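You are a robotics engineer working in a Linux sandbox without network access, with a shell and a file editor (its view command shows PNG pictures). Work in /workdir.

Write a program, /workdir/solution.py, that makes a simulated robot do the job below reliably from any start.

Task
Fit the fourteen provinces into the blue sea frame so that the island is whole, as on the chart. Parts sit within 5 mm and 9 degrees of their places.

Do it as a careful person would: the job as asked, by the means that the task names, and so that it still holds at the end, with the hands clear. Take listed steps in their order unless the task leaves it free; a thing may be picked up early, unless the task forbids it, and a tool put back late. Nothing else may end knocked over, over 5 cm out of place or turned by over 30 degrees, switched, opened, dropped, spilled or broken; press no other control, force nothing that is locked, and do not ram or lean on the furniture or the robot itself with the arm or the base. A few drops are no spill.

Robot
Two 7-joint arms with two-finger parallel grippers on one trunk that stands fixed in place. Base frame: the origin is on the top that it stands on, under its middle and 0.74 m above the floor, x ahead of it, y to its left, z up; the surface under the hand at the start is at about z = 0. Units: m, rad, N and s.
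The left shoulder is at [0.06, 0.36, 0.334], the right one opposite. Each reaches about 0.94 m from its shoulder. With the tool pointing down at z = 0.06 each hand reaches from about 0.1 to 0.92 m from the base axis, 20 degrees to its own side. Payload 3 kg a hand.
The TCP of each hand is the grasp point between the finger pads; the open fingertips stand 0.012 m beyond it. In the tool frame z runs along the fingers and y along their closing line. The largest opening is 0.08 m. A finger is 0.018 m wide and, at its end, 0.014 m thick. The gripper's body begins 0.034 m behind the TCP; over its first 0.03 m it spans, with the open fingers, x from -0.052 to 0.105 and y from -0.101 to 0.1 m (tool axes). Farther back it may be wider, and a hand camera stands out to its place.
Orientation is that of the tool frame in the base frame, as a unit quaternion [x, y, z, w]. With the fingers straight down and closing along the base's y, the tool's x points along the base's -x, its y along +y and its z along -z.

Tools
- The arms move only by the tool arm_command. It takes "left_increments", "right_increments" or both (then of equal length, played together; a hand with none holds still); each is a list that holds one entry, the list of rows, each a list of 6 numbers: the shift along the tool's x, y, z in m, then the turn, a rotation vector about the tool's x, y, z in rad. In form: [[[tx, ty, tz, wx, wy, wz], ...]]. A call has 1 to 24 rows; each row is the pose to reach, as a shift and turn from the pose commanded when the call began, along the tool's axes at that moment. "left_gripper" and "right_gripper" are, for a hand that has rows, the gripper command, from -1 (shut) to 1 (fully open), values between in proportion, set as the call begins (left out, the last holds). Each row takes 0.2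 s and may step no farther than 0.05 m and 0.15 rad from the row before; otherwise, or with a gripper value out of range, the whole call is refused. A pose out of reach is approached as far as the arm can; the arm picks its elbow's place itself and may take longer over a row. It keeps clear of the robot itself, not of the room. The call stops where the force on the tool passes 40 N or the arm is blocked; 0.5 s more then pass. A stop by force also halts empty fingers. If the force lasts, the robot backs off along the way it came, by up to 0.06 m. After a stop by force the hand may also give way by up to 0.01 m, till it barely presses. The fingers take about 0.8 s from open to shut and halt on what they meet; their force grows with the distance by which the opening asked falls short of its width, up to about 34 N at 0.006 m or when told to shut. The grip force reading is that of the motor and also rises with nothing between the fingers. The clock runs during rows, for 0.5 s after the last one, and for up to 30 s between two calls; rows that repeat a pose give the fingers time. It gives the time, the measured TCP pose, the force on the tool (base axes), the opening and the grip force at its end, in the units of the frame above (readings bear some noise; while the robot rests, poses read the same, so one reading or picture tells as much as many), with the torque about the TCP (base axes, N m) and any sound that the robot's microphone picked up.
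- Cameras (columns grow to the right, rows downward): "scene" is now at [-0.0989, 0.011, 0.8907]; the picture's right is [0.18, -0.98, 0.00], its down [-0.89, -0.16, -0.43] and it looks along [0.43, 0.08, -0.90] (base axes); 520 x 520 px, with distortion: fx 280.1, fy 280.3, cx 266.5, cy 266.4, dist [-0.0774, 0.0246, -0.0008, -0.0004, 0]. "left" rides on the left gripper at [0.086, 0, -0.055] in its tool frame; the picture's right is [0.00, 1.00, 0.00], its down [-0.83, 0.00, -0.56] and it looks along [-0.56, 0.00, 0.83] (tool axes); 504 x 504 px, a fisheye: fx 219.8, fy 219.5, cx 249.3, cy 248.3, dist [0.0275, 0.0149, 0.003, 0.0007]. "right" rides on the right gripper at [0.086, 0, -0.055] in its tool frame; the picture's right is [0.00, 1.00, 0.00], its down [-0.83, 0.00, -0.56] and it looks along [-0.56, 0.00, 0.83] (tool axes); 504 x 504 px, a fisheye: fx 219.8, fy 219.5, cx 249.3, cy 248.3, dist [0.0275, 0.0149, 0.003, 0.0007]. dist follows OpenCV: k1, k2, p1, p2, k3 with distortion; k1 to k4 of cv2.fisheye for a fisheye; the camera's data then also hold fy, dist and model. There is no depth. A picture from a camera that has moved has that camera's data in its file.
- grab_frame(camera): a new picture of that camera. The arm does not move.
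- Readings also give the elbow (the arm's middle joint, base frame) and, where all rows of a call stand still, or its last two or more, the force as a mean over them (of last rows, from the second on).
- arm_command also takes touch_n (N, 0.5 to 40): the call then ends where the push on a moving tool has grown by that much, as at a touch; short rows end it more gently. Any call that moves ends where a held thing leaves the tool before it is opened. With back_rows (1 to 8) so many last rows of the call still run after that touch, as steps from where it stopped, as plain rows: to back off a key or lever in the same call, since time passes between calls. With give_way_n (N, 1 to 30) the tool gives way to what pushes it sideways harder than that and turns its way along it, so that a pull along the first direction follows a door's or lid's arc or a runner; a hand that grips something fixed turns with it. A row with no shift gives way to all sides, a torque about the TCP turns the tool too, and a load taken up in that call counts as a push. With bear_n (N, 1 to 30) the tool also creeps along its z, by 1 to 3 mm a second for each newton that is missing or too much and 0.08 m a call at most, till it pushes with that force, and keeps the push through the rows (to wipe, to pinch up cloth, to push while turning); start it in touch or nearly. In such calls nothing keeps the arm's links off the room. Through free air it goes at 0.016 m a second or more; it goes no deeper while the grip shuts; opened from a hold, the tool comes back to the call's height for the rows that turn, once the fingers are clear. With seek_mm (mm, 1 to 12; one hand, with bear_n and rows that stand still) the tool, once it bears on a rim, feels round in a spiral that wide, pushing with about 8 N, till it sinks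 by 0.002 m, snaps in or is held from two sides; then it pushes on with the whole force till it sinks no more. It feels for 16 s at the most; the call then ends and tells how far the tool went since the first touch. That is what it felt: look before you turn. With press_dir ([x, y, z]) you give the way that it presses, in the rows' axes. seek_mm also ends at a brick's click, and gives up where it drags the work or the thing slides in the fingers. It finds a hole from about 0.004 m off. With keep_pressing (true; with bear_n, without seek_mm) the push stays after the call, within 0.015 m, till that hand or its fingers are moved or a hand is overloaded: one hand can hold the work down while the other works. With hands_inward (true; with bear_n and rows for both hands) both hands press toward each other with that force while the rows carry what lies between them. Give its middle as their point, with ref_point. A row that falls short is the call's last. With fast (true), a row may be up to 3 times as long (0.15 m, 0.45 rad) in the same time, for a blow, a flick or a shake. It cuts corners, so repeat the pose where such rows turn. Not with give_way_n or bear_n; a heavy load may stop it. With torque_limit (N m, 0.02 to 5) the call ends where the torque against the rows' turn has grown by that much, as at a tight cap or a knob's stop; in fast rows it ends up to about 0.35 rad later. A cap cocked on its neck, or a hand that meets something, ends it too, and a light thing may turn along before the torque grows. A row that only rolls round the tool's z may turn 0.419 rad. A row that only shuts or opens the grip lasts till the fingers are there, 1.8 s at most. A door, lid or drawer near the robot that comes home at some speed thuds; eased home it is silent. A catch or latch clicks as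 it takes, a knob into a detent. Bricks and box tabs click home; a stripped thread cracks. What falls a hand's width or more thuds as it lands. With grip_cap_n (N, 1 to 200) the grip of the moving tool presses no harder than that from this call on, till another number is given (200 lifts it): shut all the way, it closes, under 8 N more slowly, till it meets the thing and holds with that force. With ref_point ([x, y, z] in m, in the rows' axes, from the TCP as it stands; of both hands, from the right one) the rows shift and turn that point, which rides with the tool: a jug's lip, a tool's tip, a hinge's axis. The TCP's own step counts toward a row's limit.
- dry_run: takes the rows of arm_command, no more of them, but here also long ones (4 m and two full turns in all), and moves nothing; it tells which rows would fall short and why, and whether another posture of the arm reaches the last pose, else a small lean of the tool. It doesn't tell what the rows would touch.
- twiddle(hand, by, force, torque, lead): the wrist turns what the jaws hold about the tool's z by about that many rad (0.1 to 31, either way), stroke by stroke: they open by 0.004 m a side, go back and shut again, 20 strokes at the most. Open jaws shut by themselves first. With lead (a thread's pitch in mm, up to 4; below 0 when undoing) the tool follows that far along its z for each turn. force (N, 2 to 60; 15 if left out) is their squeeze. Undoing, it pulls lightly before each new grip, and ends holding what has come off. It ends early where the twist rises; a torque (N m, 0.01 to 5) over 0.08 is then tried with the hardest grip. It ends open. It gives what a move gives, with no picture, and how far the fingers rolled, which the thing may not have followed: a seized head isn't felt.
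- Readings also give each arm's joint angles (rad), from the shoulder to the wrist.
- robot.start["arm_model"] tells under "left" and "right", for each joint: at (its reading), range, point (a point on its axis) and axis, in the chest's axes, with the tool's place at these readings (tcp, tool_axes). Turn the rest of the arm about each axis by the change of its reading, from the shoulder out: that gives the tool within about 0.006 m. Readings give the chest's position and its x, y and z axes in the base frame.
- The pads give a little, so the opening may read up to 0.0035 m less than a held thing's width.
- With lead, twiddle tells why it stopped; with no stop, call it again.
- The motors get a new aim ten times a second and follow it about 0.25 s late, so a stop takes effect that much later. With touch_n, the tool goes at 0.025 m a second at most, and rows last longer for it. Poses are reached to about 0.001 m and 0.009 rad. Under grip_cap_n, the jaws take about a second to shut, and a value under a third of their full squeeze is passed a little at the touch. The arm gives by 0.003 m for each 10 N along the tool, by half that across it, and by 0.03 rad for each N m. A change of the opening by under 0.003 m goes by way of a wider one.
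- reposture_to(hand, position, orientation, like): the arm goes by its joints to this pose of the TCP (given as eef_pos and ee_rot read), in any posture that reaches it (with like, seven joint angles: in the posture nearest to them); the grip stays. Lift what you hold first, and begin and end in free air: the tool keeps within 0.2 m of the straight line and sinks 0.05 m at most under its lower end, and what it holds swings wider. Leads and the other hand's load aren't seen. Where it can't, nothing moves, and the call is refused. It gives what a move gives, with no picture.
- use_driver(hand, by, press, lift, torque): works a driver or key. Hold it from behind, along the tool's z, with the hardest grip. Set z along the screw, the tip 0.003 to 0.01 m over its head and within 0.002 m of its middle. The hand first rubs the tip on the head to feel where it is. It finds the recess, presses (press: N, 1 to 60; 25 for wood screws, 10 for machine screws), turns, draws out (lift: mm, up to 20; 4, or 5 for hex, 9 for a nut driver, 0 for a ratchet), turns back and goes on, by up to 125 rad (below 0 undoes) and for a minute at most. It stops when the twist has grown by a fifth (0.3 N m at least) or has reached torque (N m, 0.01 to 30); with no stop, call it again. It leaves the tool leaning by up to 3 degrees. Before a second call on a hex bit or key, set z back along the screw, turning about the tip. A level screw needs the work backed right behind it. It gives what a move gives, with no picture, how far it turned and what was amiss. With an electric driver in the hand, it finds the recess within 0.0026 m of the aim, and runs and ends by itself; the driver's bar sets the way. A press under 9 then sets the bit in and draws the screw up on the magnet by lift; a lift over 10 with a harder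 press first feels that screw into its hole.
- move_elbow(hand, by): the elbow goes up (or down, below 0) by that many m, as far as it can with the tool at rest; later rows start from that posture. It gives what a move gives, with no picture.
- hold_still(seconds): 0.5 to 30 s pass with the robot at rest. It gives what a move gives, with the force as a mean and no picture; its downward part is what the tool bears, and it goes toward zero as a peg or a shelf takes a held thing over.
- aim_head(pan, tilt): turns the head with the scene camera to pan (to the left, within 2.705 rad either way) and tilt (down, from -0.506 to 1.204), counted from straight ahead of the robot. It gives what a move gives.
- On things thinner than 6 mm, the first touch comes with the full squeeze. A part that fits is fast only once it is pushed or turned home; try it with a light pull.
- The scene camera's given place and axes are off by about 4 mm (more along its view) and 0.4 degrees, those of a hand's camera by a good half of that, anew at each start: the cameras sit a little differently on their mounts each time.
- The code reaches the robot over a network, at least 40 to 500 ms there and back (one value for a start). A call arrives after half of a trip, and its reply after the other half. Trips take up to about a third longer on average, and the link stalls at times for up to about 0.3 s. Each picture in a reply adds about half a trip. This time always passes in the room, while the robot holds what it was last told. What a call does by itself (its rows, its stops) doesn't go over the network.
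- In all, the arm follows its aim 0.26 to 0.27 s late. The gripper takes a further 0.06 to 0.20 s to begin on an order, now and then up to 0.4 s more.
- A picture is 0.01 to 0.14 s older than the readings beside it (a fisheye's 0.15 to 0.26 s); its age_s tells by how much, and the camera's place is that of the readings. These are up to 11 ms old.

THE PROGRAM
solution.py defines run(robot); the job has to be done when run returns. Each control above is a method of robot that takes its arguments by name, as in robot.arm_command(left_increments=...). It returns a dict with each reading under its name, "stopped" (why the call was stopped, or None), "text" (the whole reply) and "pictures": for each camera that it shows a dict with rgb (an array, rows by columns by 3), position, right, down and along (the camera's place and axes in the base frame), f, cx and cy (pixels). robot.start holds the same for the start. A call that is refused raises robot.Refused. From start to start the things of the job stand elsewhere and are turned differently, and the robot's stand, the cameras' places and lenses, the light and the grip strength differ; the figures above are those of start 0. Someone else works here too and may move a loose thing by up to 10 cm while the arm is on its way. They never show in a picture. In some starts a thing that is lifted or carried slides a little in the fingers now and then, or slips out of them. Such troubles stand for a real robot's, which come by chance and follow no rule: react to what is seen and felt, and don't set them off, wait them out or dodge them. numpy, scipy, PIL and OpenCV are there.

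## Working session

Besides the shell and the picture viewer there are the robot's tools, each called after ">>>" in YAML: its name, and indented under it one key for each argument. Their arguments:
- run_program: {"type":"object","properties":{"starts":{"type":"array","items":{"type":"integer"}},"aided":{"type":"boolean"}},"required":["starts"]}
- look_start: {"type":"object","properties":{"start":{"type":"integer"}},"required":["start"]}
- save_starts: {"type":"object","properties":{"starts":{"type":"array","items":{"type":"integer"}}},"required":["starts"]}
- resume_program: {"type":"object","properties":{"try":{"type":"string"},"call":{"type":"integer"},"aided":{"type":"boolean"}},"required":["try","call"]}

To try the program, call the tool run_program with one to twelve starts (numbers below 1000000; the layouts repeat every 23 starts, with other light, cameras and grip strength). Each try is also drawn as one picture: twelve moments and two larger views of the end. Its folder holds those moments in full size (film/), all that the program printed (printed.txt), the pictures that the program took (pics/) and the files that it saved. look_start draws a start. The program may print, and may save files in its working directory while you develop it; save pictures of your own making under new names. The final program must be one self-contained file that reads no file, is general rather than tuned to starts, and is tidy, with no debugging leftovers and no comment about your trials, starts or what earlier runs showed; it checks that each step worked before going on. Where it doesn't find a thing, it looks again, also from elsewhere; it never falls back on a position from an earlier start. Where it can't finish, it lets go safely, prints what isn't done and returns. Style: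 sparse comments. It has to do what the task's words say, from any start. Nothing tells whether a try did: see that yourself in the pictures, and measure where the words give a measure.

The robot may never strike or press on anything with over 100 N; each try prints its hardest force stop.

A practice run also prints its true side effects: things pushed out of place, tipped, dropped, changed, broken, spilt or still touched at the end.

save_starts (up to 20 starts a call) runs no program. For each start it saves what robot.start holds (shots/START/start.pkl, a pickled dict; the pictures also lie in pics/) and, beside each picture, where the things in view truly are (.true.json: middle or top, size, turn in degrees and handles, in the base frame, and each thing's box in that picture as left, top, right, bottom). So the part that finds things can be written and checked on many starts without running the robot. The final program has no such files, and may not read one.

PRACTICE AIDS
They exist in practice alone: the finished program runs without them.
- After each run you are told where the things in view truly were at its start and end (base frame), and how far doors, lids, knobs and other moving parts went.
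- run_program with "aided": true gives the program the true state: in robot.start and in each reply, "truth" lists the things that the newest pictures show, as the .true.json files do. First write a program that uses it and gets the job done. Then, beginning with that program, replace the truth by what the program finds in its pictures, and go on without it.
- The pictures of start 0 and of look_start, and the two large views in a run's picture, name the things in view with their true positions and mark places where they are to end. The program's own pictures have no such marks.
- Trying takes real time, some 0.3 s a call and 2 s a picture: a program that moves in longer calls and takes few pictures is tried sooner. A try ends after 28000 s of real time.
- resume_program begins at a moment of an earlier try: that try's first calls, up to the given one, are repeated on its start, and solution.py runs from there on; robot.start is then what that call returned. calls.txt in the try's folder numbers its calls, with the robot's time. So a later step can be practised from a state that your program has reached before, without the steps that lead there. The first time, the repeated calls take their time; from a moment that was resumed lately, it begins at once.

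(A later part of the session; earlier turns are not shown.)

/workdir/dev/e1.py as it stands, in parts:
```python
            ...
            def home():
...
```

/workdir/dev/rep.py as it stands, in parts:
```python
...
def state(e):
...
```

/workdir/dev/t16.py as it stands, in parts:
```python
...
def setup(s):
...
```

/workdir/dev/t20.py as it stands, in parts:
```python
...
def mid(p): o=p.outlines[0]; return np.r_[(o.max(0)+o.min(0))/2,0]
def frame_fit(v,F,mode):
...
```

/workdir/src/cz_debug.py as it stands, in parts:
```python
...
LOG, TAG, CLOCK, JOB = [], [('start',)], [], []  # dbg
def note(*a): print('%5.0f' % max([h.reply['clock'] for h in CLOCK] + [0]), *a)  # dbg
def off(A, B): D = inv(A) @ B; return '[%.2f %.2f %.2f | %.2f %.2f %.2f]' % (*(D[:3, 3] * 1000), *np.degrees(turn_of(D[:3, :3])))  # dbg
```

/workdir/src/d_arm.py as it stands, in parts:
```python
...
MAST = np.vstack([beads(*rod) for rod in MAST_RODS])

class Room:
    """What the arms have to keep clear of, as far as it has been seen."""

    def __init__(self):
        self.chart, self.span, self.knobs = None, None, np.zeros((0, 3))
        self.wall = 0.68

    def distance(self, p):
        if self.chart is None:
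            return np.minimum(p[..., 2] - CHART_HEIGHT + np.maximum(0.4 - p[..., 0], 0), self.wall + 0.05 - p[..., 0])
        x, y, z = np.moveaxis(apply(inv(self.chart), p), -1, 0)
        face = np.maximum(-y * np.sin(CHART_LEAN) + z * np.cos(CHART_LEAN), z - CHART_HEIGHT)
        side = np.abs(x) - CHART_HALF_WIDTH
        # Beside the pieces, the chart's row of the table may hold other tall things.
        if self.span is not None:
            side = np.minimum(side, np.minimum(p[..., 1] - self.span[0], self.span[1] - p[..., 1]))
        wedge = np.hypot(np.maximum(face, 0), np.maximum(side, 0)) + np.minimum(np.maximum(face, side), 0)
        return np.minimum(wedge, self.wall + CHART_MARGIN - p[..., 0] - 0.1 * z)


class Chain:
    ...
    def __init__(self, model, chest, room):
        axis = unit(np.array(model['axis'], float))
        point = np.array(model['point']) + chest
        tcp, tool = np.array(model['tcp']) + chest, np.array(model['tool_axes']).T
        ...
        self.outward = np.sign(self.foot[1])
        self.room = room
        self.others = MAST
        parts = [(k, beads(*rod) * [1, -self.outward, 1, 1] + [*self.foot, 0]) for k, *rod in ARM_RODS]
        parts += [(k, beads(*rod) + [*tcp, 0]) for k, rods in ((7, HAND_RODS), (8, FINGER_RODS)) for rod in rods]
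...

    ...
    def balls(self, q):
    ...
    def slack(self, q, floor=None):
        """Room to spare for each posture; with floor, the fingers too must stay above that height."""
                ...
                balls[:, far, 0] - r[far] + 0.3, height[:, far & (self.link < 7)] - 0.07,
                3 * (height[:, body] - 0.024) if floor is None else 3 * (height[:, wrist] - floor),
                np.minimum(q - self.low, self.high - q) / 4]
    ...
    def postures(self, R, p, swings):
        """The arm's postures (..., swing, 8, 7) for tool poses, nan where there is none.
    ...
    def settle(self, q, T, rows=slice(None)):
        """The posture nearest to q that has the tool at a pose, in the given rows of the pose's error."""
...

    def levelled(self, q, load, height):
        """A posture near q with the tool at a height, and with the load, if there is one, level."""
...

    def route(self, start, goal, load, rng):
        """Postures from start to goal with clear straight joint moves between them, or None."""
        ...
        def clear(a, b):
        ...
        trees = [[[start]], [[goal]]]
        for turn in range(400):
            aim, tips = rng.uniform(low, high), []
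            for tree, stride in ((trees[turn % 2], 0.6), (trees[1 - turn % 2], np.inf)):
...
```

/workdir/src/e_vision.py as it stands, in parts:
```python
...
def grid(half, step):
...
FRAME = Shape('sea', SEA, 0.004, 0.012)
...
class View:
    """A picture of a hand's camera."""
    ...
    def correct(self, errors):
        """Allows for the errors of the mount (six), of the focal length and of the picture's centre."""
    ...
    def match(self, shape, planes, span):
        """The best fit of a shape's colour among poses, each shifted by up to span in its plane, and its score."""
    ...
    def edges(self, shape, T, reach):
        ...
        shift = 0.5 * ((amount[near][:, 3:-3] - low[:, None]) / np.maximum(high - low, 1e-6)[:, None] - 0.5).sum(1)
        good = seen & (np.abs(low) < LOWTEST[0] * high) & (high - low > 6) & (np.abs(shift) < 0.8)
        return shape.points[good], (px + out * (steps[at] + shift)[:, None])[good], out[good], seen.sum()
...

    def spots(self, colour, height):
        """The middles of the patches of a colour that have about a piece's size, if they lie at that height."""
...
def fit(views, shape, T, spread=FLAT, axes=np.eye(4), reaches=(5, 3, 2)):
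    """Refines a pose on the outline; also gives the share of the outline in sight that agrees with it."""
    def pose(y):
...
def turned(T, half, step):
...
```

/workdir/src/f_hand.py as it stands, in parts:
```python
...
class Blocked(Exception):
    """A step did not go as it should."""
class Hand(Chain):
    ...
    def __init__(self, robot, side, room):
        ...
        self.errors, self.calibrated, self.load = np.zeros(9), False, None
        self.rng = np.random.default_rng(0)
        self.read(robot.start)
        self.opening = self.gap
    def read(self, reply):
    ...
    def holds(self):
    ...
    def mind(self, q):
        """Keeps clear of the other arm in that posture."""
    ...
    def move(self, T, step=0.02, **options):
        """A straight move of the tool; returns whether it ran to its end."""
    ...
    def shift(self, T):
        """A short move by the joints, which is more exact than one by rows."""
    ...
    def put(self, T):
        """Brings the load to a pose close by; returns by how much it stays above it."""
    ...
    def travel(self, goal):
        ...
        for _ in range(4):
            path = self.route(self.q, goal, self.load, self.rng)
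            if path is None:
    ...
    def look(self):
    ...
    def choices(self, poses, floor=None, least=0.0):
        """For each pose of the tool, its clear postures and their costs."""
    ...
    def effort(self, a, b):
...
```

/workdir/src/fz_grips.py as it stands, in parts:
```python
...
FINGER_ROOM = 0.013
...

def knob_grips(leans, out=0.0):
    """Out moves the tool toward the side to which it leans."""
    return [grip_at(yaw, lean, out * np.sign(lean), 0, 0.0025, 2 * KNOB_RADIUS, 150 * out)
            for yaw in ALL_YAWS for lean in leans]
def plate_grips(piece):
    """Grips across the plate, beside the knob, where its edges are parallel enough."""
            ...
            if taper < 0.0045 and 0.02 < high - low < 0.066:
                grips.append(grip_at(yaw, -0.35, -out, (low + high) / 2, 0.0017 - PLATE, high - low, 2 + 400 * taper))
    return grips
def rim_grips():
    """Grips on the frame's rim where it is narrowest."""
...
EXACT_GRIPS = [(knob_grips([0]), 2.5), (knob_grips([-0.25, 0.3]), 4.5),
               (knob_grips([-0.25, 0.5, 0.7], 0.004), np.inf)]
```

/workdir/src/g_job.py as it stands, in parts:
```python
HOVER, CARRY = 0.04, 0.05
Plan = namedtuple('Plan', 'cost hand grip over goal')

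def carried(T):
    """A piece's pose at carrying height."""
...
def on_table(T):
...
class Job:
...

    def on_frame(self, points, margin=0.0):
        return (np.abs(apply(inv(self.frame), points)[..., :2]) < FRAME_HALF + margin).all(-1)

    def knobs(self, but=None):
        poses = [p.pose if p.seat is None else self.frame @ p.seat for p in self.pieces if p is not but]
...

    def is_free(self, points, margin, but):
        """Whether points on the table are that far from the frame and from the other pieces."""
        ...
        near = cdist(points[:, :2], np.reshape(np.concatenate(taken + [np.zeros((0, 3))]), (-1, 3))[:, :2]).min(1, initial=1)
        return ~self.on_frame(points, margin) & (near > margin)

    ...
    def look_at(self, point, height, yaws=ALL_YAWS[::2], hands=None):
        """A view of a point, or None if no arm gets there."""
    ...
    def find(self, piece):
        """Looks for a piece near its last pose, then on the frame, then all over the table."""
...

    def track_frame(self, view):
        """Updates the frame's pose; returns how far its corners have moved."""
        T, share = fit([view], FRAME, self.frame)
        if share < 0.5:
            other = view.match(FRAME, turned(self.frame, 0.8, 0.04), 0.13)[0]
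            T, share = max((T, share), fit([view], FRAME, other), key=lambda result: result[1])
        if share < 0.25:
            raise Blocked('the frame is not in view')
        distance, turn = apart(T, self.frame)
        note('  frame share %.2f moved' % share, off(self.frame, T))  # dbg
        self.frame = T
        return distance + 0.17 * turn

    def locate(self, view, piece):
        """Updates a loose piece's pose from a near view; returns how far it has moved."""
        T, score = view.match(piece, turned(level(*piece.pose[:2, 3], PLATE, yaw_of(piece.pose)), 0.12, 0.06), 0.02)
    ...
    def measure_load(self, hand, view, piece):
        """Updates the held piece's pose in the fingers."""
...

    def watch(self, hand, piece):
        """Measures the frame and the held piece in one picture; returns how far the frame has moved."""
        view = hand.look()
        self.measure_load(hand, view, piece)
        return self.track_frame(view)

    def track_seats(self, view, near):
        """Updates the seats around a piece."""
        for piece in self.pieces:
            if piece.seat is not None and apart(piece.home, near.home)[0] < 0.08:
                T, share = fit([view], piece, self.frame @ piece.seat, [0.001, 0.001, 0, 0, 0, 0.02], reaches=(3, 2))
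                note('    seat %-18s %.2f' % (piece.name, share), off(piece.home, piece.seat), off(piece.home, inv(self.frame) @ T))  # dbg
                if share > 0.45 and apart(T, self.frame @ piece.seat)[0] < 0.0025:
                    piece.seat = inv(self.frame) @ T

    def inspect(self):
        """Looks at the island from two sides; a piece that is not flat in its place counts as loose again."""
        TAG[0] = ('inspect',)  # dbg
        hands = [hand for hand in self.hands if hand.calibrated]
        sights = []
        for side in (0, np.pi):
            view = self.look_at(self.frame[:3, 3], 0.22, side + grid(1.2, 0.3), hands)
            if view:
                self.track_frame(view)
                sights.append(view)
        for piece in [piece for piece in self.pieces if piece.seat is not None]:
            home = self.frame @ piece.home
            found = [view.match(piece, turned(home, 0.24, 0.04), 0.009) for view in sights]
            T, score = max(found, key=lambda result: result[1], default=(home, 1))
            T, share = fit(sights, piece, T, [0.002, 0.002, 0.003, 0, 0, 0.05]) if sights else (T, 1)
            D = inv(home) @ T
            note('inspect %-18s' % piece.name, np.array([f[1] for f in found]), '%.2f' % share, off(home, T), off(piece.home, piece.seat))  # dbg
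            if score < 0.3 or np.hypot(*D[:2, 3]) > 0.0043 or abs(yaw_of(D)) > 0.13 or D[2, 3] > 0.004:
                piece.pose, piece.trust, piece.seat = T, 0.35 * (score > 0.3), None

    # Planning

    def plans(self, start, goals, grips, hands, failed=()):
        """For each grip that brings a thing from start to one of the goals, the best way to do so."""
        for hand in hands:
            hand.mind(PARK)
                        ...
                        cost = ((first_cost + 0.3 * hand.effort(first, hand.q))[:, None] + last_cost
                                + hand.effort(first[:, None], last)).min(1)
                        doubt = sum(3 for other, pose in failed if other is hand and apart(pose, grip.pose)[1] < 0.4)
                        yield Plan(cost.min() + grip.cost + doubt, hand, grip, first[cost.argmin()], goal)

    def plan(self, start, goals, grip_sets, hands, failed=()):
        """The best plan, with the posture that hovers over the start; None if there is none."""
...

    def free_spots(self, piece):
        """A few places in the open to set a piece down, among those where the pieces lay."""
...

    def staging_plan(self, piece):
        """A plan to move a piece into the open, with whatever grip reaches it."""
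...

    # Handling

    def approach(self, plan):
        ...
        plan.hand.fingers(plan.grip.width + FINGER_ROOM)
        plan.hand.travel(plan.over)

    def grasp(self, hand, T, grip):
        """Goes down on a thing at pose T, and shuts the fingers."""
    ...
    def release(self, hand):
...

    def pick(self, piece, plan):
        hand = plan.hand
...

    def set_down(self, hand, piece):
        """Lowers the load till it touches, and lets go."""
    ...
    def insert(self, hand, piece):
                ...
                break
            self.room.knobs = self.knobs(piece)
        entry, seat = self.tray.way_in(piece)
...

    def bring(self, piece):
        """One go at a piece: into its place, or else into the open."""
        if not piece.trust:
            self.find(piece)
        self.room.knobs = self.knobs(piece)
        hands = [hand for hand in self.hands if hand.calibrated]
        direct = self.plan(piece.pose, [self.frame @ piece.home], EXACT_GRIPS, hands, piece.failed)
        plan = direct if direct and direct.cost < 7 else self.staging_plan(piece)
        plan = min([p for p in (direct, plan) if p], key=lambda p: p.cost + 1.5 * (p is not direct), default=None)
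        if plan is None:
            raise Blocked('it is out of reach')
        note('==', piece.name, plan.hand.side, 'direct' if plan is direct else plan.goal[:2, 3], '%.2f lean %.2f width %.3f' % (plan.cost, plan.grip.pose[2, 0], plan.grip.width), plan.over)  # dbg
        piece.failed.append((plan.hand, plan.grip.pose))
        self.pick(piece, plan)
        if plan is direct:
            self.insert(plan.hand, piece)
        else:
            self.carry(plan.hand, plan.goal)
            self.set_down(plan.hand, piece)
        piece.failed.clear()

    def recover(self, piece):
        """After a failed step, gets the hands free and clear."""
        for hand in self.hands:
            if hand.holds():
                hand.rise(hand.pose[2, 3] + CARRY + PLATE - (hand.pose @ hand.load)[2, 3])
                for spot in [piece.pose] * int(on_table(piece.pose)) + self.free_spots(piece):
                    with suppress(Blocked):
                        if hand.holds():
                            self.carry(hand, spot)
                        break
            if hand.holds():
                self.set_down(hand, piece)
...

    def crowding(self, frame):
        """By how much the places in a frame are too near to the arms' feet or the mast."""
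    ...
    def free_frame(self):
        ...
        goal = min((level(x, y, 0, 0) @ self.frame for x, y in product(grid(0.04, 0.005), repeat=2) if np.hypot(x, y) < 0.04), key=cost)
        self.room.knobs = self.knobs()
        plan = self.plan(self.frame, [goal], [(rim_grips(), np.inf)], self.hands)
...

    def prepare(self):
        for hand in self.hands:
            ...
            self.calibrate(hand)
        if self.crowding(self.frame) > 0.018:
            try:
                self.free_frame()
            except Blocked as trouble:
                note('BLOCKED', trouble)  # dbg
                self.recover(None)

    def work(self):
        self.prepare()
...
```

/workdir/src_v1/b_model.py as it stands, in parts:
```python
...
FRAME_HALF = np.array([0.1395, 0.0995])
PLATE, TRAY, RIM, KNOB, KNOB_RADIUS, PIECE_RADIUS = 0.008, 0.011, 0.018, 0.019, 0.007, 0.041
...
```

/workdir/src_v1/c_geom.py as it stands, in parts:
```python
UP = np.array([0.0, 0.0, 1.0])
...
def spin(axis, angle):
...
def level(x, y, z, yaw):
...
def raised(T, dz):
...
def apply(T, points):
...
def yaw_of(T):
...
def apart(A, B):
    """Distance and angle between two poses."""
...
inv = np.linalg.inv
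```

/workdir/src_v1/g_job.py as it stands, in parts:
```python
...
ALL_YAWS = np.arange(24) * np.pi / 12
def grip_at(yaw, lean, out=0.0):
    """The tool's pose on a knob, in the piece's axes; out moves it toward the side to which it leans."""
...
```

```bash
cd /workdir && sed -i 's/LOWTEST\[0\] \* high/0.55 * high/; /^LOWTEST/d' src/e_vision.py && cat > dev/t21.py <<'EOF'
exec(open('/workdir/dev/t20.py').read().split('variants=')[0])
rows=[];ins=[]
for d in sys.argv[1:]:
    L=pickle.load(open(d+'/log.pkl','rb')); placed=[]
    for e in L:
        tag=e['tag']
        if tag[0]=='seated':
            p=[p for p in PIECES if p.name==tag[1]][0]; D=inv(e['frame'])@e['tool']@e['load']; p.seat=level(*D[:2,3],p.home[2,3],yaw_of(D)); placed.append(p)
        if tag[0] not in('placed','inspect'): continue
        F,P=state(e)
        if F is None: continue
        v=View(e['pic'],e['gap'],e['tool']).correct(e['errors']); Fe=frame_fit(v,e['frame'],(.0007,.002))
        for p in placed:
            if p.name not in P or tag[0]=='placed' and apart(p.home,placed[-1].home)[0]>.08: continue
            M,score=v.match(p,turned(Fe@p.seat,0.16,0.04),0.007)
            T,sh=fit([v],p,M,[0.001,0.001,0,0,0,0.02],reaches=(3,2))
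            tr=np.array(P[p.name][1]['centre'][:2])
            er=[(apply(F@X,mid(p))[:2]-tr)*1e3 for X in (p.seat,inv(Fe)@M,inv(Fe)@T)]
            rows.append((hash(d)%1000,tag[0]=='inspect',p is placed[-1],score,sh,*np.concatenate(er),apart(inv(Fe)@M,p.seat)[0]*1e3,apart(inv(Fe)@T,p.seat)[0]*1e3,np.degrees(apart(inv(Fe)@M,p.seat)[1])))
r=np.array(rows); np.save('/tmp/r.npy',r)
for k in set(r[:,0]): m=r[:,0]==k; r[m,5:11]-=np.tile(np.median(r[m,9:11],0),3)
for name,m in (('own',(r[:,1]==0)&(r[:,2]==1)),('neigh',(r[:,1]==0)&(r[:,2]==0)),('inspect',r[:,1]==1)):
    for lo,hi in ((0,.15),(.15,.3),(.3,.45),(.45,1.1)):
        x=r[m&(r[:,4]>=lo)&(r[:,4]<hi)]
        if len(x): print(name,lo,len(x),'score min %.2f'%x[:,3].min(),' '.join('%s %.2f/%.1f'%(n,np.sqrt((x[:,c:c+2]**2).mean()),np.linalg.norm(x[:,c:c+2],axis=1).max()) for n,c in(('hand',5),('match',7),('fit',9))),'apart max',x[:,11:].max(0))
EOF
python3 dev/t21.py runs/014_start6 runs/014_start11 runs/014_start17
```

```text
own 0.15 2 score min 0.76 hand 0.52/0.8 match 0.51/0.7 fit 0.50/0.8 apart max [1.2    0.4915 0.    ]
own 0.3 8 score min 0.64 hand 0.64/1.4 match 0.66/1.5 fit 0.52/1.3 apart max [1.6971 0.671  2.2918]
own 0.45 31 score min 0.61 hand 0.74/3.4 match 0.62/2.4 fit 0.40/1.2 apart max [2.6833 2.8052 2.2918]
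neigh 0 6 score min 0.27 hand 0.82/2.1 match 0.79/1.6 fit 0.65/1.6 apart max [1.6971 1.9294 2.2918]
neigh 0.15 4 score min 0.45 hand 1.03/2.1 match 0.51/1.1 fit 0.66/1.7 apart max [2.4    2.5965 2.2918]
neigh 0.3 27 score min 0.37 hand 0.60/1.6 match 0.62/2.4 fit 0.49/1.3 apart max [1.6971 1.9826 2.2918]
neigh 0.45 57 score min 0.33 hand 0.73/2.5 match 0.69/2.8 fit 0.49/1.6 apart max [2.6833 2.6313 2.2918]
inspect 0 7 score min 0.78 hand 0.58/1.2 match 0.43/0.8 fit 0.47/0.9 apart max [1.2    1.4575 0.    ]
inspect 0.15 23 score min 0.62 hand 0.72/2.1 match 0.56/1.4 fit 0.47/1.5 apart max [2.4    2.6054 2.2918]
inspect 0.3 42 score min 0.53 hand 0.51/1.4 match 0.63/1.7 fit 0.43/1.3 apart max [2.4    2.0192 2.2918]
inspect 0.45 62 score min 0.46 hand 0.57/1.4 match 0.72/2.0 fit 0.57/1.6 apart max [2.6833 2.1708 2.2918]
```

```bash
cd /workdir && python3 - <<'EOF'
def sub(s,a,b):
    assert s.count(a)==1,(s.count(a),a)
    return s.replace(a,b)
def between(s,a,b,new):
    i=s.index(a); j=s.index(b,i); return s[:i]+new+s[j:]

p='src/d_arm.py'; s=open(p).read()
s=sub(s,"""        self.chart, self.span, self.knobs = None, None, np.zeros((0, 3))
        self.wall = 0.68
""","""        self.chart, self.frame, self.span, self.knobs = None, None, None, np.zeros((0, 3))
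        self.wall = 0.68

    def floor(self, p):
        return 0.006 + (RIM if self.frame is None else np.where(on_frame(self.frame, p, 0.025), RIM, PLATE))
""")
s=sub(s,"""class Room:""","""def on_frame(frame, points, margin=0.0):
    return (np.abs(apply(inv(frame), points)[..., :2]) < FRAME_HALF + margin).all(-1)


class Room:""")
s=sub(s,"3 * (height[:, body] - 0.024) if floor is None else 3 * (height[:, wrist] - floor),","3 * (height[:, body] - self.room.floor(balls[:, body]) if floor is None else height[:, wrist] - floor),")
s=sub(s,"def route(self, start, goal, load, rng):","def route(self, start, goal, load, tries):")
s=sub(s,"for turn in range(400):\n            aim, tips = rng.uniform","for turn in range(tries):\n            aim, tips = self.rng.uniform")
s=sub(s,"        self.room = room\n        self.others = MAST\n","        self.room, self.others, self.rng = room, MAST, np.random.default_rng(0)\n")
s=sub(s,"""    def levelled(self""","""    def hover(self, q, low, high, least):
        \"\"\"From a posture at a low pose, one at a high pose from which the way down is clear; else None.\"\"\"
        over = self.settle(q, high)
        back = None if over is None else self.settle(over, low)
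        return over if back is not None and self.slack(np.array([over, back])).min() > least else None

    def levelled(self""")
open(p,'w').write(s)

p='src/f_hand.py'; s=open(p).read()
s=sub(s,"        self.rng = np.random.default_rng(0)\n","")
s=sub(s,"self.route(self.q, goal, self.load, self.rng)","self.route(self.q, goal, self.load, 400)")
open(p,'w').write(s)

p='src/fz_grips.py'; s=open(p).read()
s=sub(s,"def knob_grips(leans, out=0.0):","def knob_grips(leans, out=0.0, tips=0.0025):")
s=sub(s,"0, 0.0025, 2 * KNOB_RADIUS","0, tips, 2 * KNOB_RADIUS")
s=sub(s,"grip_at(yaw, -0.35, -out,","grip_at(yaw, -0.45, -out,")
s=sub(s,"""               (knob_grips([-0.25, 0.5, 0.7], 0.004), np.inf)]
""","""               (knob_grips([-0.25, 0.5, 0.7], 0.004), np.inf)]
ANY_GRIPS = [(grips, 5) for grips, _ in EXACT_GRIPS] + [(knob_grips([-0.45], 0.005), 5),
                                                        (knob_grips([-0.58], 0.009, 0.006), np.inf)]
""")
open(p,'w').write(s)

p='src/g_job.py'; s=open(p).read()
s=sub(s,"'cost hand grip over goal'","'cost hand grip first last goal'")
s=between(s,"    def on_frame(self","    def knobs(","")
s=s.replace("self.on_frame(","on_frame(self.frame, ")
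s=sub(s,"""    def is_free(""","""    def map_room(self, but=None):
        self.room.frame, self.room.knobs = self.frame, self.knobs(but)

    def is_free(""")
s=s.replace("self.room.knobs = self.knobs(piece)","self.map_room(piece)").replace("self.room.knobs = self.knobs()","self.map_room()")
s=between(s,"    def track_frame(","    def locate(",'''    def track_frame(self, view):
        """Updates the frame's pose, and the view's height and tilt; returns how far the corners have moved."""
        T, share = fit([view], FRAME, self.frame)
        if share < 0.5:
            other = view.match(FRAME, turned(self.frame, 0.8, 0.04), 0.13)[0]
            T, share = max((T, share), fit([view], FRAME, other), key=lambda result: result[1])
        if share < 0.25:
            raise Blocked('the frame is not in view')
        T = view.level_by(FRAME, T)
        distance, turn = apart(T, self.frame)
        note('  frame share %.2f moved' % share, off(self.frame, T))  # dbg
        self.frame = T
        return distance + 0.17 * turn

''')
s=between(s,"    def watch(","    # Planning",'''    def watch(self, hand, piece):
        """Measures the frame and the held piece in one picture; returns how far the frame has moved."""
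        view = hand.look()
        moved = self.track_frame(view)
        self.measure_load(hand, view, piece)
        return moved

    def seat_in(self, view, piece):
        """Where in the frame a view shows a placed piece, and the score."""
        T, score = view.match(piece, turned(self.frame @ piece.seat, 0.16, 0.04), 0.007)
        T = fit([view], piece, T, [0.001, 0.001, 0, 0, 0, 0.02], reaches=(3, 2))[0]
        return inv(self.frame) @ T, score

    def unseat(self, piece):
        piece.pose, piece.trust, piece.seat = self.frame @ piece.seat, 0, None

    def check_seat(self, view, piece):
        """Updates the seats around a piece just let go; one that is not flat shows away from where it was put."""
        self.track_frame(view)
        for other in self.pieces:
            if other.seat is not None and apart(other.home, piece.home)[0] < 0.08:
                T, score = self.seat_in(view, other)
                note('    seat %-18s %.2f' % (other.name, score), off(other.home, other.seat), off(other.home, T))  # dbg
                if score > 0.45 and apart(T, other.seat)[0] < 0.0033:
                    other.seat = T
                elif other is piece:
                    self.unseat(piece)
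        if piece.seat is None:
            raise Blocked('it does not lie flat in its place')

    def inspect(self):
        """Looks at the island from two sides; a piece that is not flat in its place counts as loose again."""
        TAG[0] = ('inspect',)  # dbg
        sights = {piece: [] for piece in self.pieces if piece.seat is not None}
        for side in (0, np.pi):
            view = self.look_at(self.frame[:3, 3], 0.22, side + grid(1.2, 0.3), self.able())
            if view:
                self.track_frame(view)
                for piece in sights:
                    sights[piece].append(self.seat_in(view, piece))
        for piece, found in sights.items():
            seats = [T for T, score in found if score > max(0.35, 0.6 * max(score for _, score in found))]
            errors = [apart(T, piece.home) for T in seats]
            note('inspect %-18s' % piece.name, np.array([f[1] for f in found]), *[off(piece.home, T) for T in seats], off(piece.home, piece.seat))  # dbg
            if found and (not seats or (np.mean(errors, 0) > [0.0046, 0.14]).any() or apart(seats[0], seats[-1])[0] > 0.0033):
                note('UNSEATED', piece.name)  # dbg
                self.unseat(piece)

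''')
s=sub(s,"""    def knobs(""","""    def able(self):
        return [hand for hand in self.hands if hand.calibrated]

    def knobs(""")
s=sub(s,"""+ hand.effort(first[:, None], last)).min(1)
""","""+ hand.effort(first[:, None], last))
                        i, j = np.unravel_index(cost.argmin(), cost.shape)
""")
s=sub(s,"grip, first[cost.argmin()], goal)","grip, first[i], last[j], goal)")
s=between(s,"    def plan(self","    def free_spots",'''    def proved(self, plan, start):
        """The plan with the posture that hovers over the start as its first; None if a part of the way is not clear."""
        hand, grip = plan.hand, plan.grip.pose
        over = hand.hover(plan.first, start @ grip, raised(start @ grip, HOVER), -0.002)
        ends = [hand.hover(q, T @ grip, carried(T) @ grip, -0.002) for q, T in ((plan.first, start), (plan.last, plan.goal))]
        if all(q is not None for q in [over, *ends]) and hand.route(*ends, inv(grip), 16):
            return plan._replace(first=over)
        return None

    def plan(self, start, goals, grip_sets, hands, failed=()):
        """The best plan, or None."""
        best = None
        for grips, good in grip_sets:
            for plan in sorted(self.plans(start, goals, grips, hands, failed), key=lambda plan: plan.cost)[:16]:
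                if best and plan.cost > best.cost:
                    break
                best = self.proved(plan, start) or best
            if best and best.cost < good:
                break
        return best

''')
s=between(s,"    def staging_plan(","    # Handling",'''    def dragging_plan(self, piece):
        """A plan to draw a piece by its plate toward the open, where its knob is out of reach."""
        pinches = []
        for grip in plate_grips(piece) if on_table(piece.pose) else []:
            fingers = np.outer([-1, 1], [0, grip.width / 2 + FINGER_ROOM, 0])
            if self.is_free(apply(piece.pose @ grip.pose, fingers), 0.012, piece).all():
                pinches.append(grip)
        goals = [level(*reach * spin(UP, yaw)[:, 0], 0) @ piece.pose for yaw in ALL_YAWS for reach in (0.02, 0.04)]
        goals = [T for T in goals if self.is_free(apply(T, piece.points), 0.005, piece).all()]
        goals = sorted(goals, key=lambda T: self.crowding(T[None, :3, 3]))[:2]
        return self.plan(piece.pose, goals, [(pinches, np.inf)], self.hands)

''')
s=sub(s,"plan.hand.travel(plan.over)","plan.hand.travel(plan.first)")
s=between(s,"    def pick(","    def set_down(",'''    def close_in(self, piece, plan):
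        """Hovers over a piece till a near view confirms its pose."""
        self.approach(plan)
        TAG[0] = ('hover', piece.name)  # dbg
        for _ in range(3):
            if self.locate(plan.hand.look(), piece) < 0.006:
                break
            plan.hand.shift(raised(piece.pose @ plan.grip.pose, HOVER))

    def pick(self, piece, plan):
        hand = plan.hand
        self.close_in(piece, plan)
        self.grasp(hand, piece.pose, plan.grip)
        hand.load = inv(hand.pose) @ piece.pose
        hand.put(raised(piece.pose, 0.012))
        hand.put(carried(piece.pose))
        if not hand.holds():
            raise Blocked('it stayed behind')

    def drag(self, start, plan):
        """Slides a thing over the table; returns its new pose."""
        hand = plan.hand
        self.grasp(hand, start, plan.grip)
        hand.move(plan.goal @ plan.grip.pose, 0.005, touch_n=25)
        T = hand.pose @ inv(plan.grip.pose)
        self.release(hand)
        return level(*T[:2, 3], start[2, 3], yaw_of(T))

    def carry(self, hand, goal):
        """Takes the load to carrying height over a pose."""
        hand.mind(hand.mate.q)
        low, high = goal @ inv(hand.load), carried(goal) @ inv(hand.load)
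        (postures, costs), = hand.choices([low], least=-0.004)
        for q in postures[np.argsort(costs + hand.effort(postures, hand.q))[:8]]:
            over = hand.hover(q, low, high, -0.006)
            if over is not None and hand.route(hand.q, over, hand.load, 60):
                return hand.travel(over)
        raise Blocked(f'the {hand.side} arm cannot take it there')

''')
s=sub(s,"""        view = hand.look()
        self.track_frame(view)
        self.track_seats(view, piece)
""","""        self.check_seat(hand.look(), piece)
""")
s=between(s,"    def bring(","    def recover(",'''    def bring(self, piece):
        """One go at a piece: into its place, or else into the open."""
        if not piece.trust:
            self.find(piece)
        self.map_room(piece)
        plan = direct = self.plan(piece.pose, [self.frame @ piece.home], EXACT_GRIPS, self.able(), piece.failed)
        if not direct or direct.cost > 6:
            staged = self.plan(piece.pose, self.free_spots(piece), ANY_GRIPS, self.hands, piece.failed)
            if staged and (not direct or staged.cost + 1.5 < direct.cost):
                plan = staged
        if plan is None:
            return self.draw_out(piece)
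        note('==', piece.name, plan.hand.side, 'direct' if plan is direct else plan.goal[:2, 3], '%.2f lean %.2f' % (plan.cost, plan.grip.pose[2, 0]), plan.first, plan.last)  # dbg
        piece.failed.append((plan.hand, plan.grip.pose))
        self.pick(piece, plan)
        if plan is direct:
            self.insert(plan.hand, piece)
        else:
            self.carry(plan.hand, plan.goal)
            self.set_down(plan.hand, piece)
        piece.failed.clear()

    def draw_out(self, piece):
        plan = self.dragging_plan(piece)
        if plan is None:
            raise Blocked('it is out of reach')
        note('== drag', piece.name, plan.hand.side, plan.goal[:2, 3], '%.2f width %.3f' % (plan.cost, plan.grip.width), plan.first)  # dbg
        self.close_in(piece, plan)
        piece.pose = self.drag(piece.pose, plan)
        self.locate(plan.hand.look(), piece)

''')
s=sub(s,"for spot in [piece.pose] * int(on_table(piece.pose)) + self.free_spots(piece):","for spot in self.free_spots(piece) + [piece.pose] * int(on_table(piece.pose)):")
s=between(s,"    def crowding(","    def prepare(",'''    def crowding(self, points):
        """By how much any of some points is too near to the arms' feet or the mast."""
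        return (np.array([0.17, 0.17, 0.12]) - cdist(points, [hand.foot for hand in self.hands] + [np.zeros(3)])).max()

    def free_frame(self):
        """Where places in the frame are too near to the robot, draws it a little toward the open, by its rim."""
        places = np.array([piece.home[:3, 3] for piece in self.pieces])
        if self.crowding(apply(self.frame, places)) < 0.018:
            return

        def cost(T):
            pushed = np.maximum(PIECE_RADIUS - cdist(apply(T, FRAME.points), self.knobs()).min(0), 0).sum()
            return max(self.crowding(apply(T, places)), 0) + 0.3 * pushed + 0.1 * apart(T, self.frame)[0]
        shifts = [level(x, y, 0, 0) for x, y in product(grid(0.04, 0.005), repeat=2) if np.hypot(x, y) < 0.04]
        self.map_room()
        plan = self.plan(self.frame, [min((T @ self.frame for T in shifts), key=cost)], [(rim_grips(), np.inf)], self.hands)
        note('free frame', plan and (plan.goal[:2, 3] - self.frame[:2, 3], plan.hand.side, plan.cost, plan.grip.pose[:3, 3]))  # dbg
        if plan:
            self.approach(plan)
            TAG[0] = ('rim',)  # dbg
            self.track_frame(plan.hand.look())
            self.frame = self.drag(self.frame, plan)
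            self.track_frame(plan.hand.look())

''')
s=sub(s,"""        if self.crowding(self.frame) > 0.018:
            try:
                self.free_frame()
            except Blocked as trouble:
                note('BLOCKED', trouble)  # dbg
                self.recover(None)
""","""        try:
            self.free_frame()
        except Blocked as trouble:
            note('BLOCKED', trouble)  # dbg
            self.recover(None)
""")
open(p,'w').write(s)

p='src/e_vision.py'; s=open(p).read()
s=sub(s,"""    def spots(self""","""    def level_by(self, shape, T):
        \"\"\"Corrects the camera's height and tilt by a level shape of known height near T; returns that shape's pose.\"\"\"
        axes = level(*apply(inv(T), self.eye), 0)
        seen = fit([self], shape, T, [0.01, 0.01, 0.0007, 0.002, 0.002, 0.2], axes, (3, 2))[0]
        D = inv(T @ axes) @ seen @ axes
        T = T @ axes @ level(*D[:2, 3], 0, yaw_of(D)) @ inv(axes)
        self.pose = T @ inv(seen) @ self.pose
        self.eye = self.pose[:3, 3]
        return T

    def spots(self""")
open(p,'w').write(s)
EOF
cat > dev/t15.py <<'EOF'
exec(open('/workdir/dev/t16.py').read().rsplit('if __name__',1)[0])
for s in map(int,sys.argv[1:]):
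    job=setup(s)
    for h in job.hands: h.calibrated=True
    if s==11: job.frame=level(.160,.163,RIM,np.pi)
    out=[];t=time.time()
    for p in job.pieces:
        if p.pose is None: p.seat=p.home; continue
        job.map_room(p)
        d=job.plan(p.pose,[job.frame@p.home],EXACT_GRIPS,job.hands)
        o='%s%.1f/%.1f'%(d.hand.side[0],d.cost,d.grip.pose[2,0]) if d else 'NONE'
        if not d or d.cost>6:
            g=job.plan(p.pose,job.free_spots(p),ANY_GRIPS,job.hands); dr=job.dragging_plan(p)
            o+='[%s r=%.3f %s drag %s]'%(p.name,min(np.linalg.norm(p.pose[:2,3]-h.foot[:2]) for h in job.hands),'%s%.1f/%.2f %s'%(g.hand.side[0],g.cost,g.grip.pose[2,0],g.goal[:2,3]) if g else 'NOSTAGE',dr and '%.1f'%dr.cost)
            if g:
                d2=job.plan(g.goal,[job.frame@p.home],EXACT_GRIPS,job.hands); o+='->%.1f'%d2.cost if d2 else '->NONE'
        out.append(o); p.seat=p.home
    print(s,'%.0fs'%(time.time()-t),' '.join(out),flush=True)
EOF
./build.sh; (OMP_NUM_THREADS=1 python3 dev/t15.py 0 1 2 3 4 5 6 7 8 9 10 11 > /tmp/a.txt &  OMP_NUM_THREADS=1 python3 dev/t15.py 12 13 14 15 16 17 18 19 20 21 22 > /tmp/b.txt; wait); cat /tmp/a.txt /tmp/b.txt
```

```text
1410 solution.py
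0 5s l1.7/0.0 l2.1/0.0 l1.7/0.0 r5.5/-0.2 r1.6/0.0 l2.1/0.0 l2.3/0.0 l1.9/0.0 r1.9/-0.2 r1.2/0.0 r2.0/0.0 r1.4/0.0 r2.9/-0.2 l4.2/0.6
1 16s r2.0/0.0 r2.2/0.0 l2.9/-0.2 l5.1/0.5 r1.3/0.0 r3.5/0.0 l3.7/0.5 l6.0/0.6[northern green r=0.149 l4.3/0.64 [0.32 0.44] drag None]->3.0 l3.5/0.3 l4.1/0.3 l4.8/0.6 l4.7/0.6 l3.5/0.3 l5.5/0.6
2 6s l1.6/0.0 r1.4/0.0 l1.7/0.0 r1.4/0.0 r2.1/0.0 l4.7/-0.2 l2.0/0.0 r2.1/-0.2 r2.2/-0.2 l2.3/0.0 l2.4/0.3 r1.3/0.0 r2.6/-0.2 l1.8/0.3
3 7s r3.0/0.5 r2.5/0.3 r2.1/0.3 l2.3/0.0 r2.4/0.0 l1.8/0.0 l4.9/-0.2 l1.7/0.0 r1.8/0.0 r2.4/-0.2 l2.2/0.3 l1.7/0.0 l2.3/0.0 r2.0/0.0
4 11s l5.7/0.3 l2.8/0.0 r2.8/-0.2 l3.9/0.3 l2.8/0.0 l1.8/0.3 l2.1/0.3 l2.2/0.0 l2.1/0.0 l4.2/-0.2 l3.1/-0.2 l2.5/0.3 l4.7/0.6 l2.4/0.0
5 4s l2.6/-0.2 l1.4/0.0 l2.1/0.0 r2.3/0.0 r2.0/0.0 l4.7/0.5 l2.0/0.0 r2.3/0.0 r2.0/0.0 r1.9/0.0 r4.1/-0.2 l2.1/0.0 l2.0/0.0 l2.1/0.0
6 7s l2.7/0.0 l3.8/0.0 NONE[eastern green r=0.140 l5.7/-0.43 [ 0.32 -0.3 ] drag 7.1]->1.6 l2.1/0.0 l1.3/0.0 l2.3/0.0 l2.0/0.0 NONE[northern green r=0.135 r5.5/-0.43 [0.34 0.34] drag 7.7]->2.0 r1.4/0.0 l2.3/0.0 r1.7/0.0 r1.8/0.0 r2.1/0.0 l2.6/0.3
7 11s NONE[south-east teal r=0.132 r6.6/-0.43 [0.22 0.18] drag 7.6]->1.3 r1.5/0.0 r2.4/0.0 l3.8/0.3 l5.0/-0.2 r1.6/0.0 l3.5/0.0 l3.2/0.3 l2.4/0.0 l2.5/0.3 l4.0/0.3 l2.5/0.3 l7.9/-0.2[western orange r=0.141 l7.1/-0.25 [0.44 0.1 ] drag None]->3.2 l3.4/0.0
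8 6s l1.8/-0.2 l5.7/-0.2 l1.4/0.0 l2.1/0.0 r2.4/0.0 l1.5/0.0 r1.7/0.0 l2.2/0.0 r1.8/0.0 l1.6/0.0 l2.5/0.0 l3.3/0.3 r2.3/0.3 NONE[south-west pink r=0.621 l5.7/-0.43 [ 0.22 -0.14] drag None]->2.0
9 7s r2.4/0.3 r2.6/-0.2 l1.9/0.0 r1.9/0.0 l1.5/0.0 l1.6/0.0 r1.6/0.0 l2.6/0.3 r1.9/0.0 NONE[inland red r=0.572 l5.8/0.64 [0.36 0.32] drag None]->2.0 r5.7/-0.2 l2.3/0.0 l1.8/0.0 l2.6/0.0
10 5s l1.5/0.0 l1.8/0.0 l2.0/-0.2 l2.0/0.0 r1.9/0.0 r2.7/0.0 l4.5/0.5 r2.2/0.3 r1.7/0.0 l1.7/0.0 l3.5/0.0 l2.0/0.0 l2.1/0.0 r1.3/0.0
11 23s r3.8/0.0 r2.5/0.0 r2.2/0.3 l6.1/-0.2[southern red r=0.565 l2.0/0.00 [0.26 0.  ] drag 5.7]->2.8 r2.4/-0.2 r1.9/0.0 l4.5/0.6 NONE[northern green r=0.121 NOSTAGE drag None] l2.5/0.3 l3.6/0.3 l3.8/0.3 r2.0/0.0 l3.1/0.3
12 12s r1.6/0.0 r1.4/0.0 l2.9/0.0 l2.1/0.0 r2.6/0.0 r2.4/0.0 l2.4/0.0 r4.4/-0.2 l2.9/0.3 l3.4/0.3 l4.8/0.5 l3.8/0.3 r4.3/-0.2 l6.3/-0.2[south-west pink r=0.534 l3.8/0.30 [0.38 0.12] drag 5.1]->0.9
13 8s r3.9/0.3 l1.7/0.0 l2.1/0.0 l1.4/0.0 r2.1/0.0 l1.0/0.0 l4.9/-0.2 r8.5/0.6[northern green r=0.143 r3.9/-0.43 [0.32 0.12] drag 5.4]->1.9 r1.5/0.0 r1.9/0.0 r2.8/0.3 l2.2/0.0 l2.6/-0.2 r2.0/0.0
14 4s r2.8/0.0 l1.8/0.0 l2.4/0.0 r1.8/0.0 r2.0/0.0 l1.3/0.0 l1.7/0.0 l2.4/0.0 r1.9/0.0 r2.5/-0.2 r2.2/0.0 r1.6/0.0 l2.0/0.0 r2.1/0.0
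15 10s l1.4/0.0 l1.8/0.0 NONE[eastern green r=0.131 l6.0/-0.55 [ 0.3  -0.26] drag 7.0]->0.9 l1.8/0.0 l3.5/-0.2 r1.8/0.3 r2.2/0.0 r6.4/-0.2[northern green r=0.145 r4.5/-0.25 [0.26 0.14] drag 5.8]->2.1 r1.8/0.0 r2.2/0.0 r2.0/0.0 l2.5/0.3 l2.9/-0.2 l2.6/0.0
16 5s l3.0/0.0 l1.9/0.0 l1.0/0.0 l2.0/0.0 r2.0/0.0 l5.4/0.6 r1.7/0.0 r2.3/0.0 r1.5/0.0 l1.8/0.0 r2.1/0.0 l2.0/0.3 l2.3/0.3 r1.7/0.0
17 21s l2.3/0.0 r2.6/0.0 r8.5/-0.2[eastern green r=0.173 l5.0/-0.43 [ 0.4  -0.28] drag None]->2.6 r2.4/0.0 r2.6/0.3 l2.0/0.0 l2.0/0.0 r2.2/0.0 r2.2/0.0 l2.8/0.0 NONE[southern orange r=0.119 r8.7/-0.55 [0.26 0.14] drag 8.5]->1.5 l2.0/0.0 l1.9/0.0 l2.5/0.0
18 7s r2.1/0.0 l1.5/0.0 l6.4/-0.2[eastern green r=0.142 l4.1/-0.43 [ 0.3  -0.22] drag 7.3]->1.4 r1.8/0.0 r1.6/0.0 l1.5/0.0 r1.5/0.0 NONE[northern green r=0.136 r4.8/-0.43 [0.38 0.3 ] drag 6.8]->1.3 l2.8/0.0 l2.3/0.3 r1.2/0.0 l2.8/0.0 l3.5/0.0
19 14s l4.7/0.6 r4.3/0.3 r3.6/-0.2 l3.0/0.0 r2.1/0.0 l2.9/0.3 l3.1/0.0 l2.4/0.3 l1.8/0.3 l1.8/0.3 l2.7/0.0 l2.1/0.0 l3.5/0.5 l2.1/0.0
20 9s l1.3/0.0 l1.4/0.0 l2.4/0.3 l2.7/0.3 r1.7/0.0 l2.3/0.0 l2.1/0.0 r1.4/0.0 r1.1/0.0 r1.8/0.0 r2.7/0.0 l2.2/0.0 l2.7/0.0 l3.9/0.5
21 18s r4.9/-0.2 r1.0/0.0 r2.6/0.3 l2.6/0.3 r1.9/0.0 r1.3/0.0 l2.5/0.3 l4.2/0.6 l3.6/-0.2 l2.1/0.3 l2.6/0.3 l2.0/0.3 l3.4/0.5 l3.7/0.3
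22 7s r2.1/0.3 l1.8/0.0 l4.9/-0.2 r2.2/0.0 l1.3/0.0 l2.3/0.0 r1.6/0.0 r3.6/-0.2 r2.5/0.3 l2.4/0.0 l3.4/0.3 NONE[western purple r=0.140 r5.9/-0.43 [0.34 0.24] drag 7.5]->1.6 l3.0/0.3 l2.1/0.3
```

```bash
cd /workdir && ls && wc -l src/*.py && cat build.sh && cat src/a_head.py src/b_model.py | cut -c1-200 | head -150
```

```text
__pycache__
build.sh
dev
pics
runs
shots
solution.py
src
src_v1
start0
   17 src/a_head.py
   47 src/b_model.py
   72 src/c_geom.py
    5 src/cz_debug.py
  226 src/d_arm.py
  249 src/e_vision.py
   55 src/ez_tray.py
  142 src/f_hand.py
   49 src/fz_grips.py
  548 src/g_job.py
 1410 total
#!/bin/bash
cd /workdir
if [ "$1" = final ]; then cat src/*.py | grep -v '# dbg$' | python3 dev/tidy.py > solution.py; else cat src/*.py > solution.py; fi
python3 -m py_compile solution.py && wc -l solution.py
"""Fits the fourteen provinces of the island puzzle into the sea frame.

The hand cameras find the frame, the chart and the pieces by their outlines. Each piece is taken by its
knob, measured in the hand, and lowered into its place by touch; a piece that no single grip can bring
there is set down and taken anew.
"""
from collections import namedtuple
from contextlib import suppress
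from itertools import permutations, product

import cv2
import numpy as np
from scipy.optimize import minimize
from scipy.spatial import Delaunay
from scipy.spatial.distance import cdist
from scipy.spatial.transform import Rotation

# The puzzle as the chart draws it, in tenths of a mm from the middle of the frame: the coast, and for each
# province its name, knob and outline, in the order that gives each the most room.
COAST = (-1224, -2, -1175, 151, -1083, 260, -957, 333, -828, 383, -738, 429, -695, 492, -678, 602, -656, 709, -583,
    811, -455, 860, -300, 853, -132, 815, 44, 785, 218, 788, 542, 856, 709, 856, 836, 807, 920, 718, 1016, 524, 1075,
    442, 1146, 361, 1211, 262, 1245, 146, 1251, -4, 1244, -188, 1249, -403, 1231, -518, 1159, -615, 1021, -669, 842,
    -672, 520, -623, 417, -639, 222, -783, 51, -845, -142, -861, -285, -830, -409, -777, -517, -739, -641, -723, -790,
    -718, -969, -697, -1110, -641, -1203, -546, -1244, -425, -1250, -296, -1244, -163)
PROVINCES = [
    ('south-east teal', (1024, -352), (839, -90, 805, -221, 859, -373, 798, -507, 832, -614, 830, -655, 1016, -653,
     1149, -601, 1217, -508, 1232, -399, 1227, -191, 1232, -42, 1067, -52, 984, -125)),
    ('eastern purple', (604, -330), (498, -26, 422, -126, 375, -232, 297, -331, 397, -388, 440, -522, 446, -618, 519,
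     -606, 813, -646, 817, -613, 783, -507, 844, -373, 790, -221, 825, -87, 750, -80, 667, -12)),
    ('eastern green', (936, 175), (994, 515, 881, 433, 754, 404, 704, 347, 640, 244, 658, 143, 677, -2, 755, -66, 839,
     -74, 980, -109, 1059, -38, 1235, -27, 1229, 143, 1194, 258, 1134, 348)),
    ('southern red', (149, -553), (-127, -349, -80, -498, -52, -622, -83, -705, 2, -831, 44, -830, 210, -770, 429,
     -611, 427, -527, 384, -396, 285, -341, 222, -314, 137, -314, 4, -380)),
    ('north-east pink', (633, 618), (295, 640, 365, 493, 478, 492, 589, 365, 691, 355, 748, 417, 874, 447, 992, 534,
     906, 709, 826, 795, 702, 841, 585, 840, 335, 797)),
    ('inland yellow', (396, 204), (69, 255, 128, 130, 306, 3, 414, -115, 492, -13, 663, 1, 628, 251, 686, 343, 585,
     351, 471, 478, 369, 479, 173, 362, 165, 320)),
    ('inland teal', (85, -98), (-63, 191, -72, 97, -125, 3, -209, -83, -147, -155, -110, -222, -132, -332, 2, -365,
     132, -300, 220, -298, 285, -320, 364, -225, 407, -126, 299, -10, 207, 59, 119, 117, 57, 248)),
    ('northern green', (42, 544), (-176, 804, -186, 640, -226, 520, -190, 422, -145, 388, -109, 271, -66, 202, 148,
     320, 165, 380, 263, 428, 349, 489, 278, 638, 317, 791, 220, 770, 42, 768)),
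    ('north-west yellow', (-442, 594), (-735, 403, -667, 342, -571, 337, -494, 413, -355, 385, -205, 420, -242, 520,
     -200, 645, -191, 811, -295, 837, -452, 845, -574, 798, -643, 701, -683, 481)),
    ('inland red', (-371, 180), (-689, 190, -647, 105, -581, 29, -475, -28, -383, -27, -313, -6, -225, -72, -138, 11,
     -89, 92, -78, 190, -123, 261, -159, 380, -198, 407, -357, 371, -490, 399, -567, 321, -664, 328)),
    ('southern orange', (-314, -614), (-671, -705, -499, -725, -271, -817, -137, -846, -15, -834, -99, -706, -67,
     -623, -93, -501, -144, -343, -241, -388, -325, -459, -492, -437, -621, -516, -602, -628)),
    ('western purple', (-438, -233), (-696, -78, -706, -177, -652, -273, -658, -420, -624, -502, -496, -423, -329,
     -446, -248, -377, -146, -330, -124, -224, -159, -162, -232, -85, -317, -20, -396, -42, -486, -41, -588, 16)),
    ('western orange', (-917, 58), (-1228, -178, -1133, -218, -970, -157, -823, -216, -720, -174, -709, -71, -600, 23,
     -706, 175, -677, 334, -752, 401, -958, 314, -1072, 247, -1161, 143, -1209, -8)),
    ('south-west pink', (-921, -438), (-1229, -192, -1235, -298, -1228, -420, -1190, -538, -1102, -628, -964, -682,
     -793, -702, -686, -705, -617, -624, -633, -513, -672, -424, -666, -274, -716, -186, -821, -231, -970, -171,
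     -1132, -233))]
FRAME_HALF = np.array([0.1395, 0.0995])
PLATE, TRAY, RIM, KNOB, KNOB_RADIUS, PIECE_RADIUS = 0.008, 0.011, 0.018, 0.019, 0.007, 0.041
CHART_HALF_WIDTH, CHART_DEPTH, CHART_HEIGHT, CHART_LEAN = 0.21, 0.195, 0.27, np.radians(60)
CHART_SCALE, CHART_MIDDLE = 1.307, 0.144
# Logarithms of red and of blue over green, less those of the bare wood.
TINTS = {'wood': (0, 0), 'grey': (-0.24, 0.33), 'sea': (-0.64, 0.5), 'yellow': (-0.07, -0.39),
         'green': (-0.47, -0.15), 'pink': (0.11, 0.4), 'orange': (0.19, -0.29), 'purple': (0.04, 0.68),
         'red': (0.47, 0.15), 'teal': (-0.73, 0.24)}
COLOURS = list(TINTS)
```

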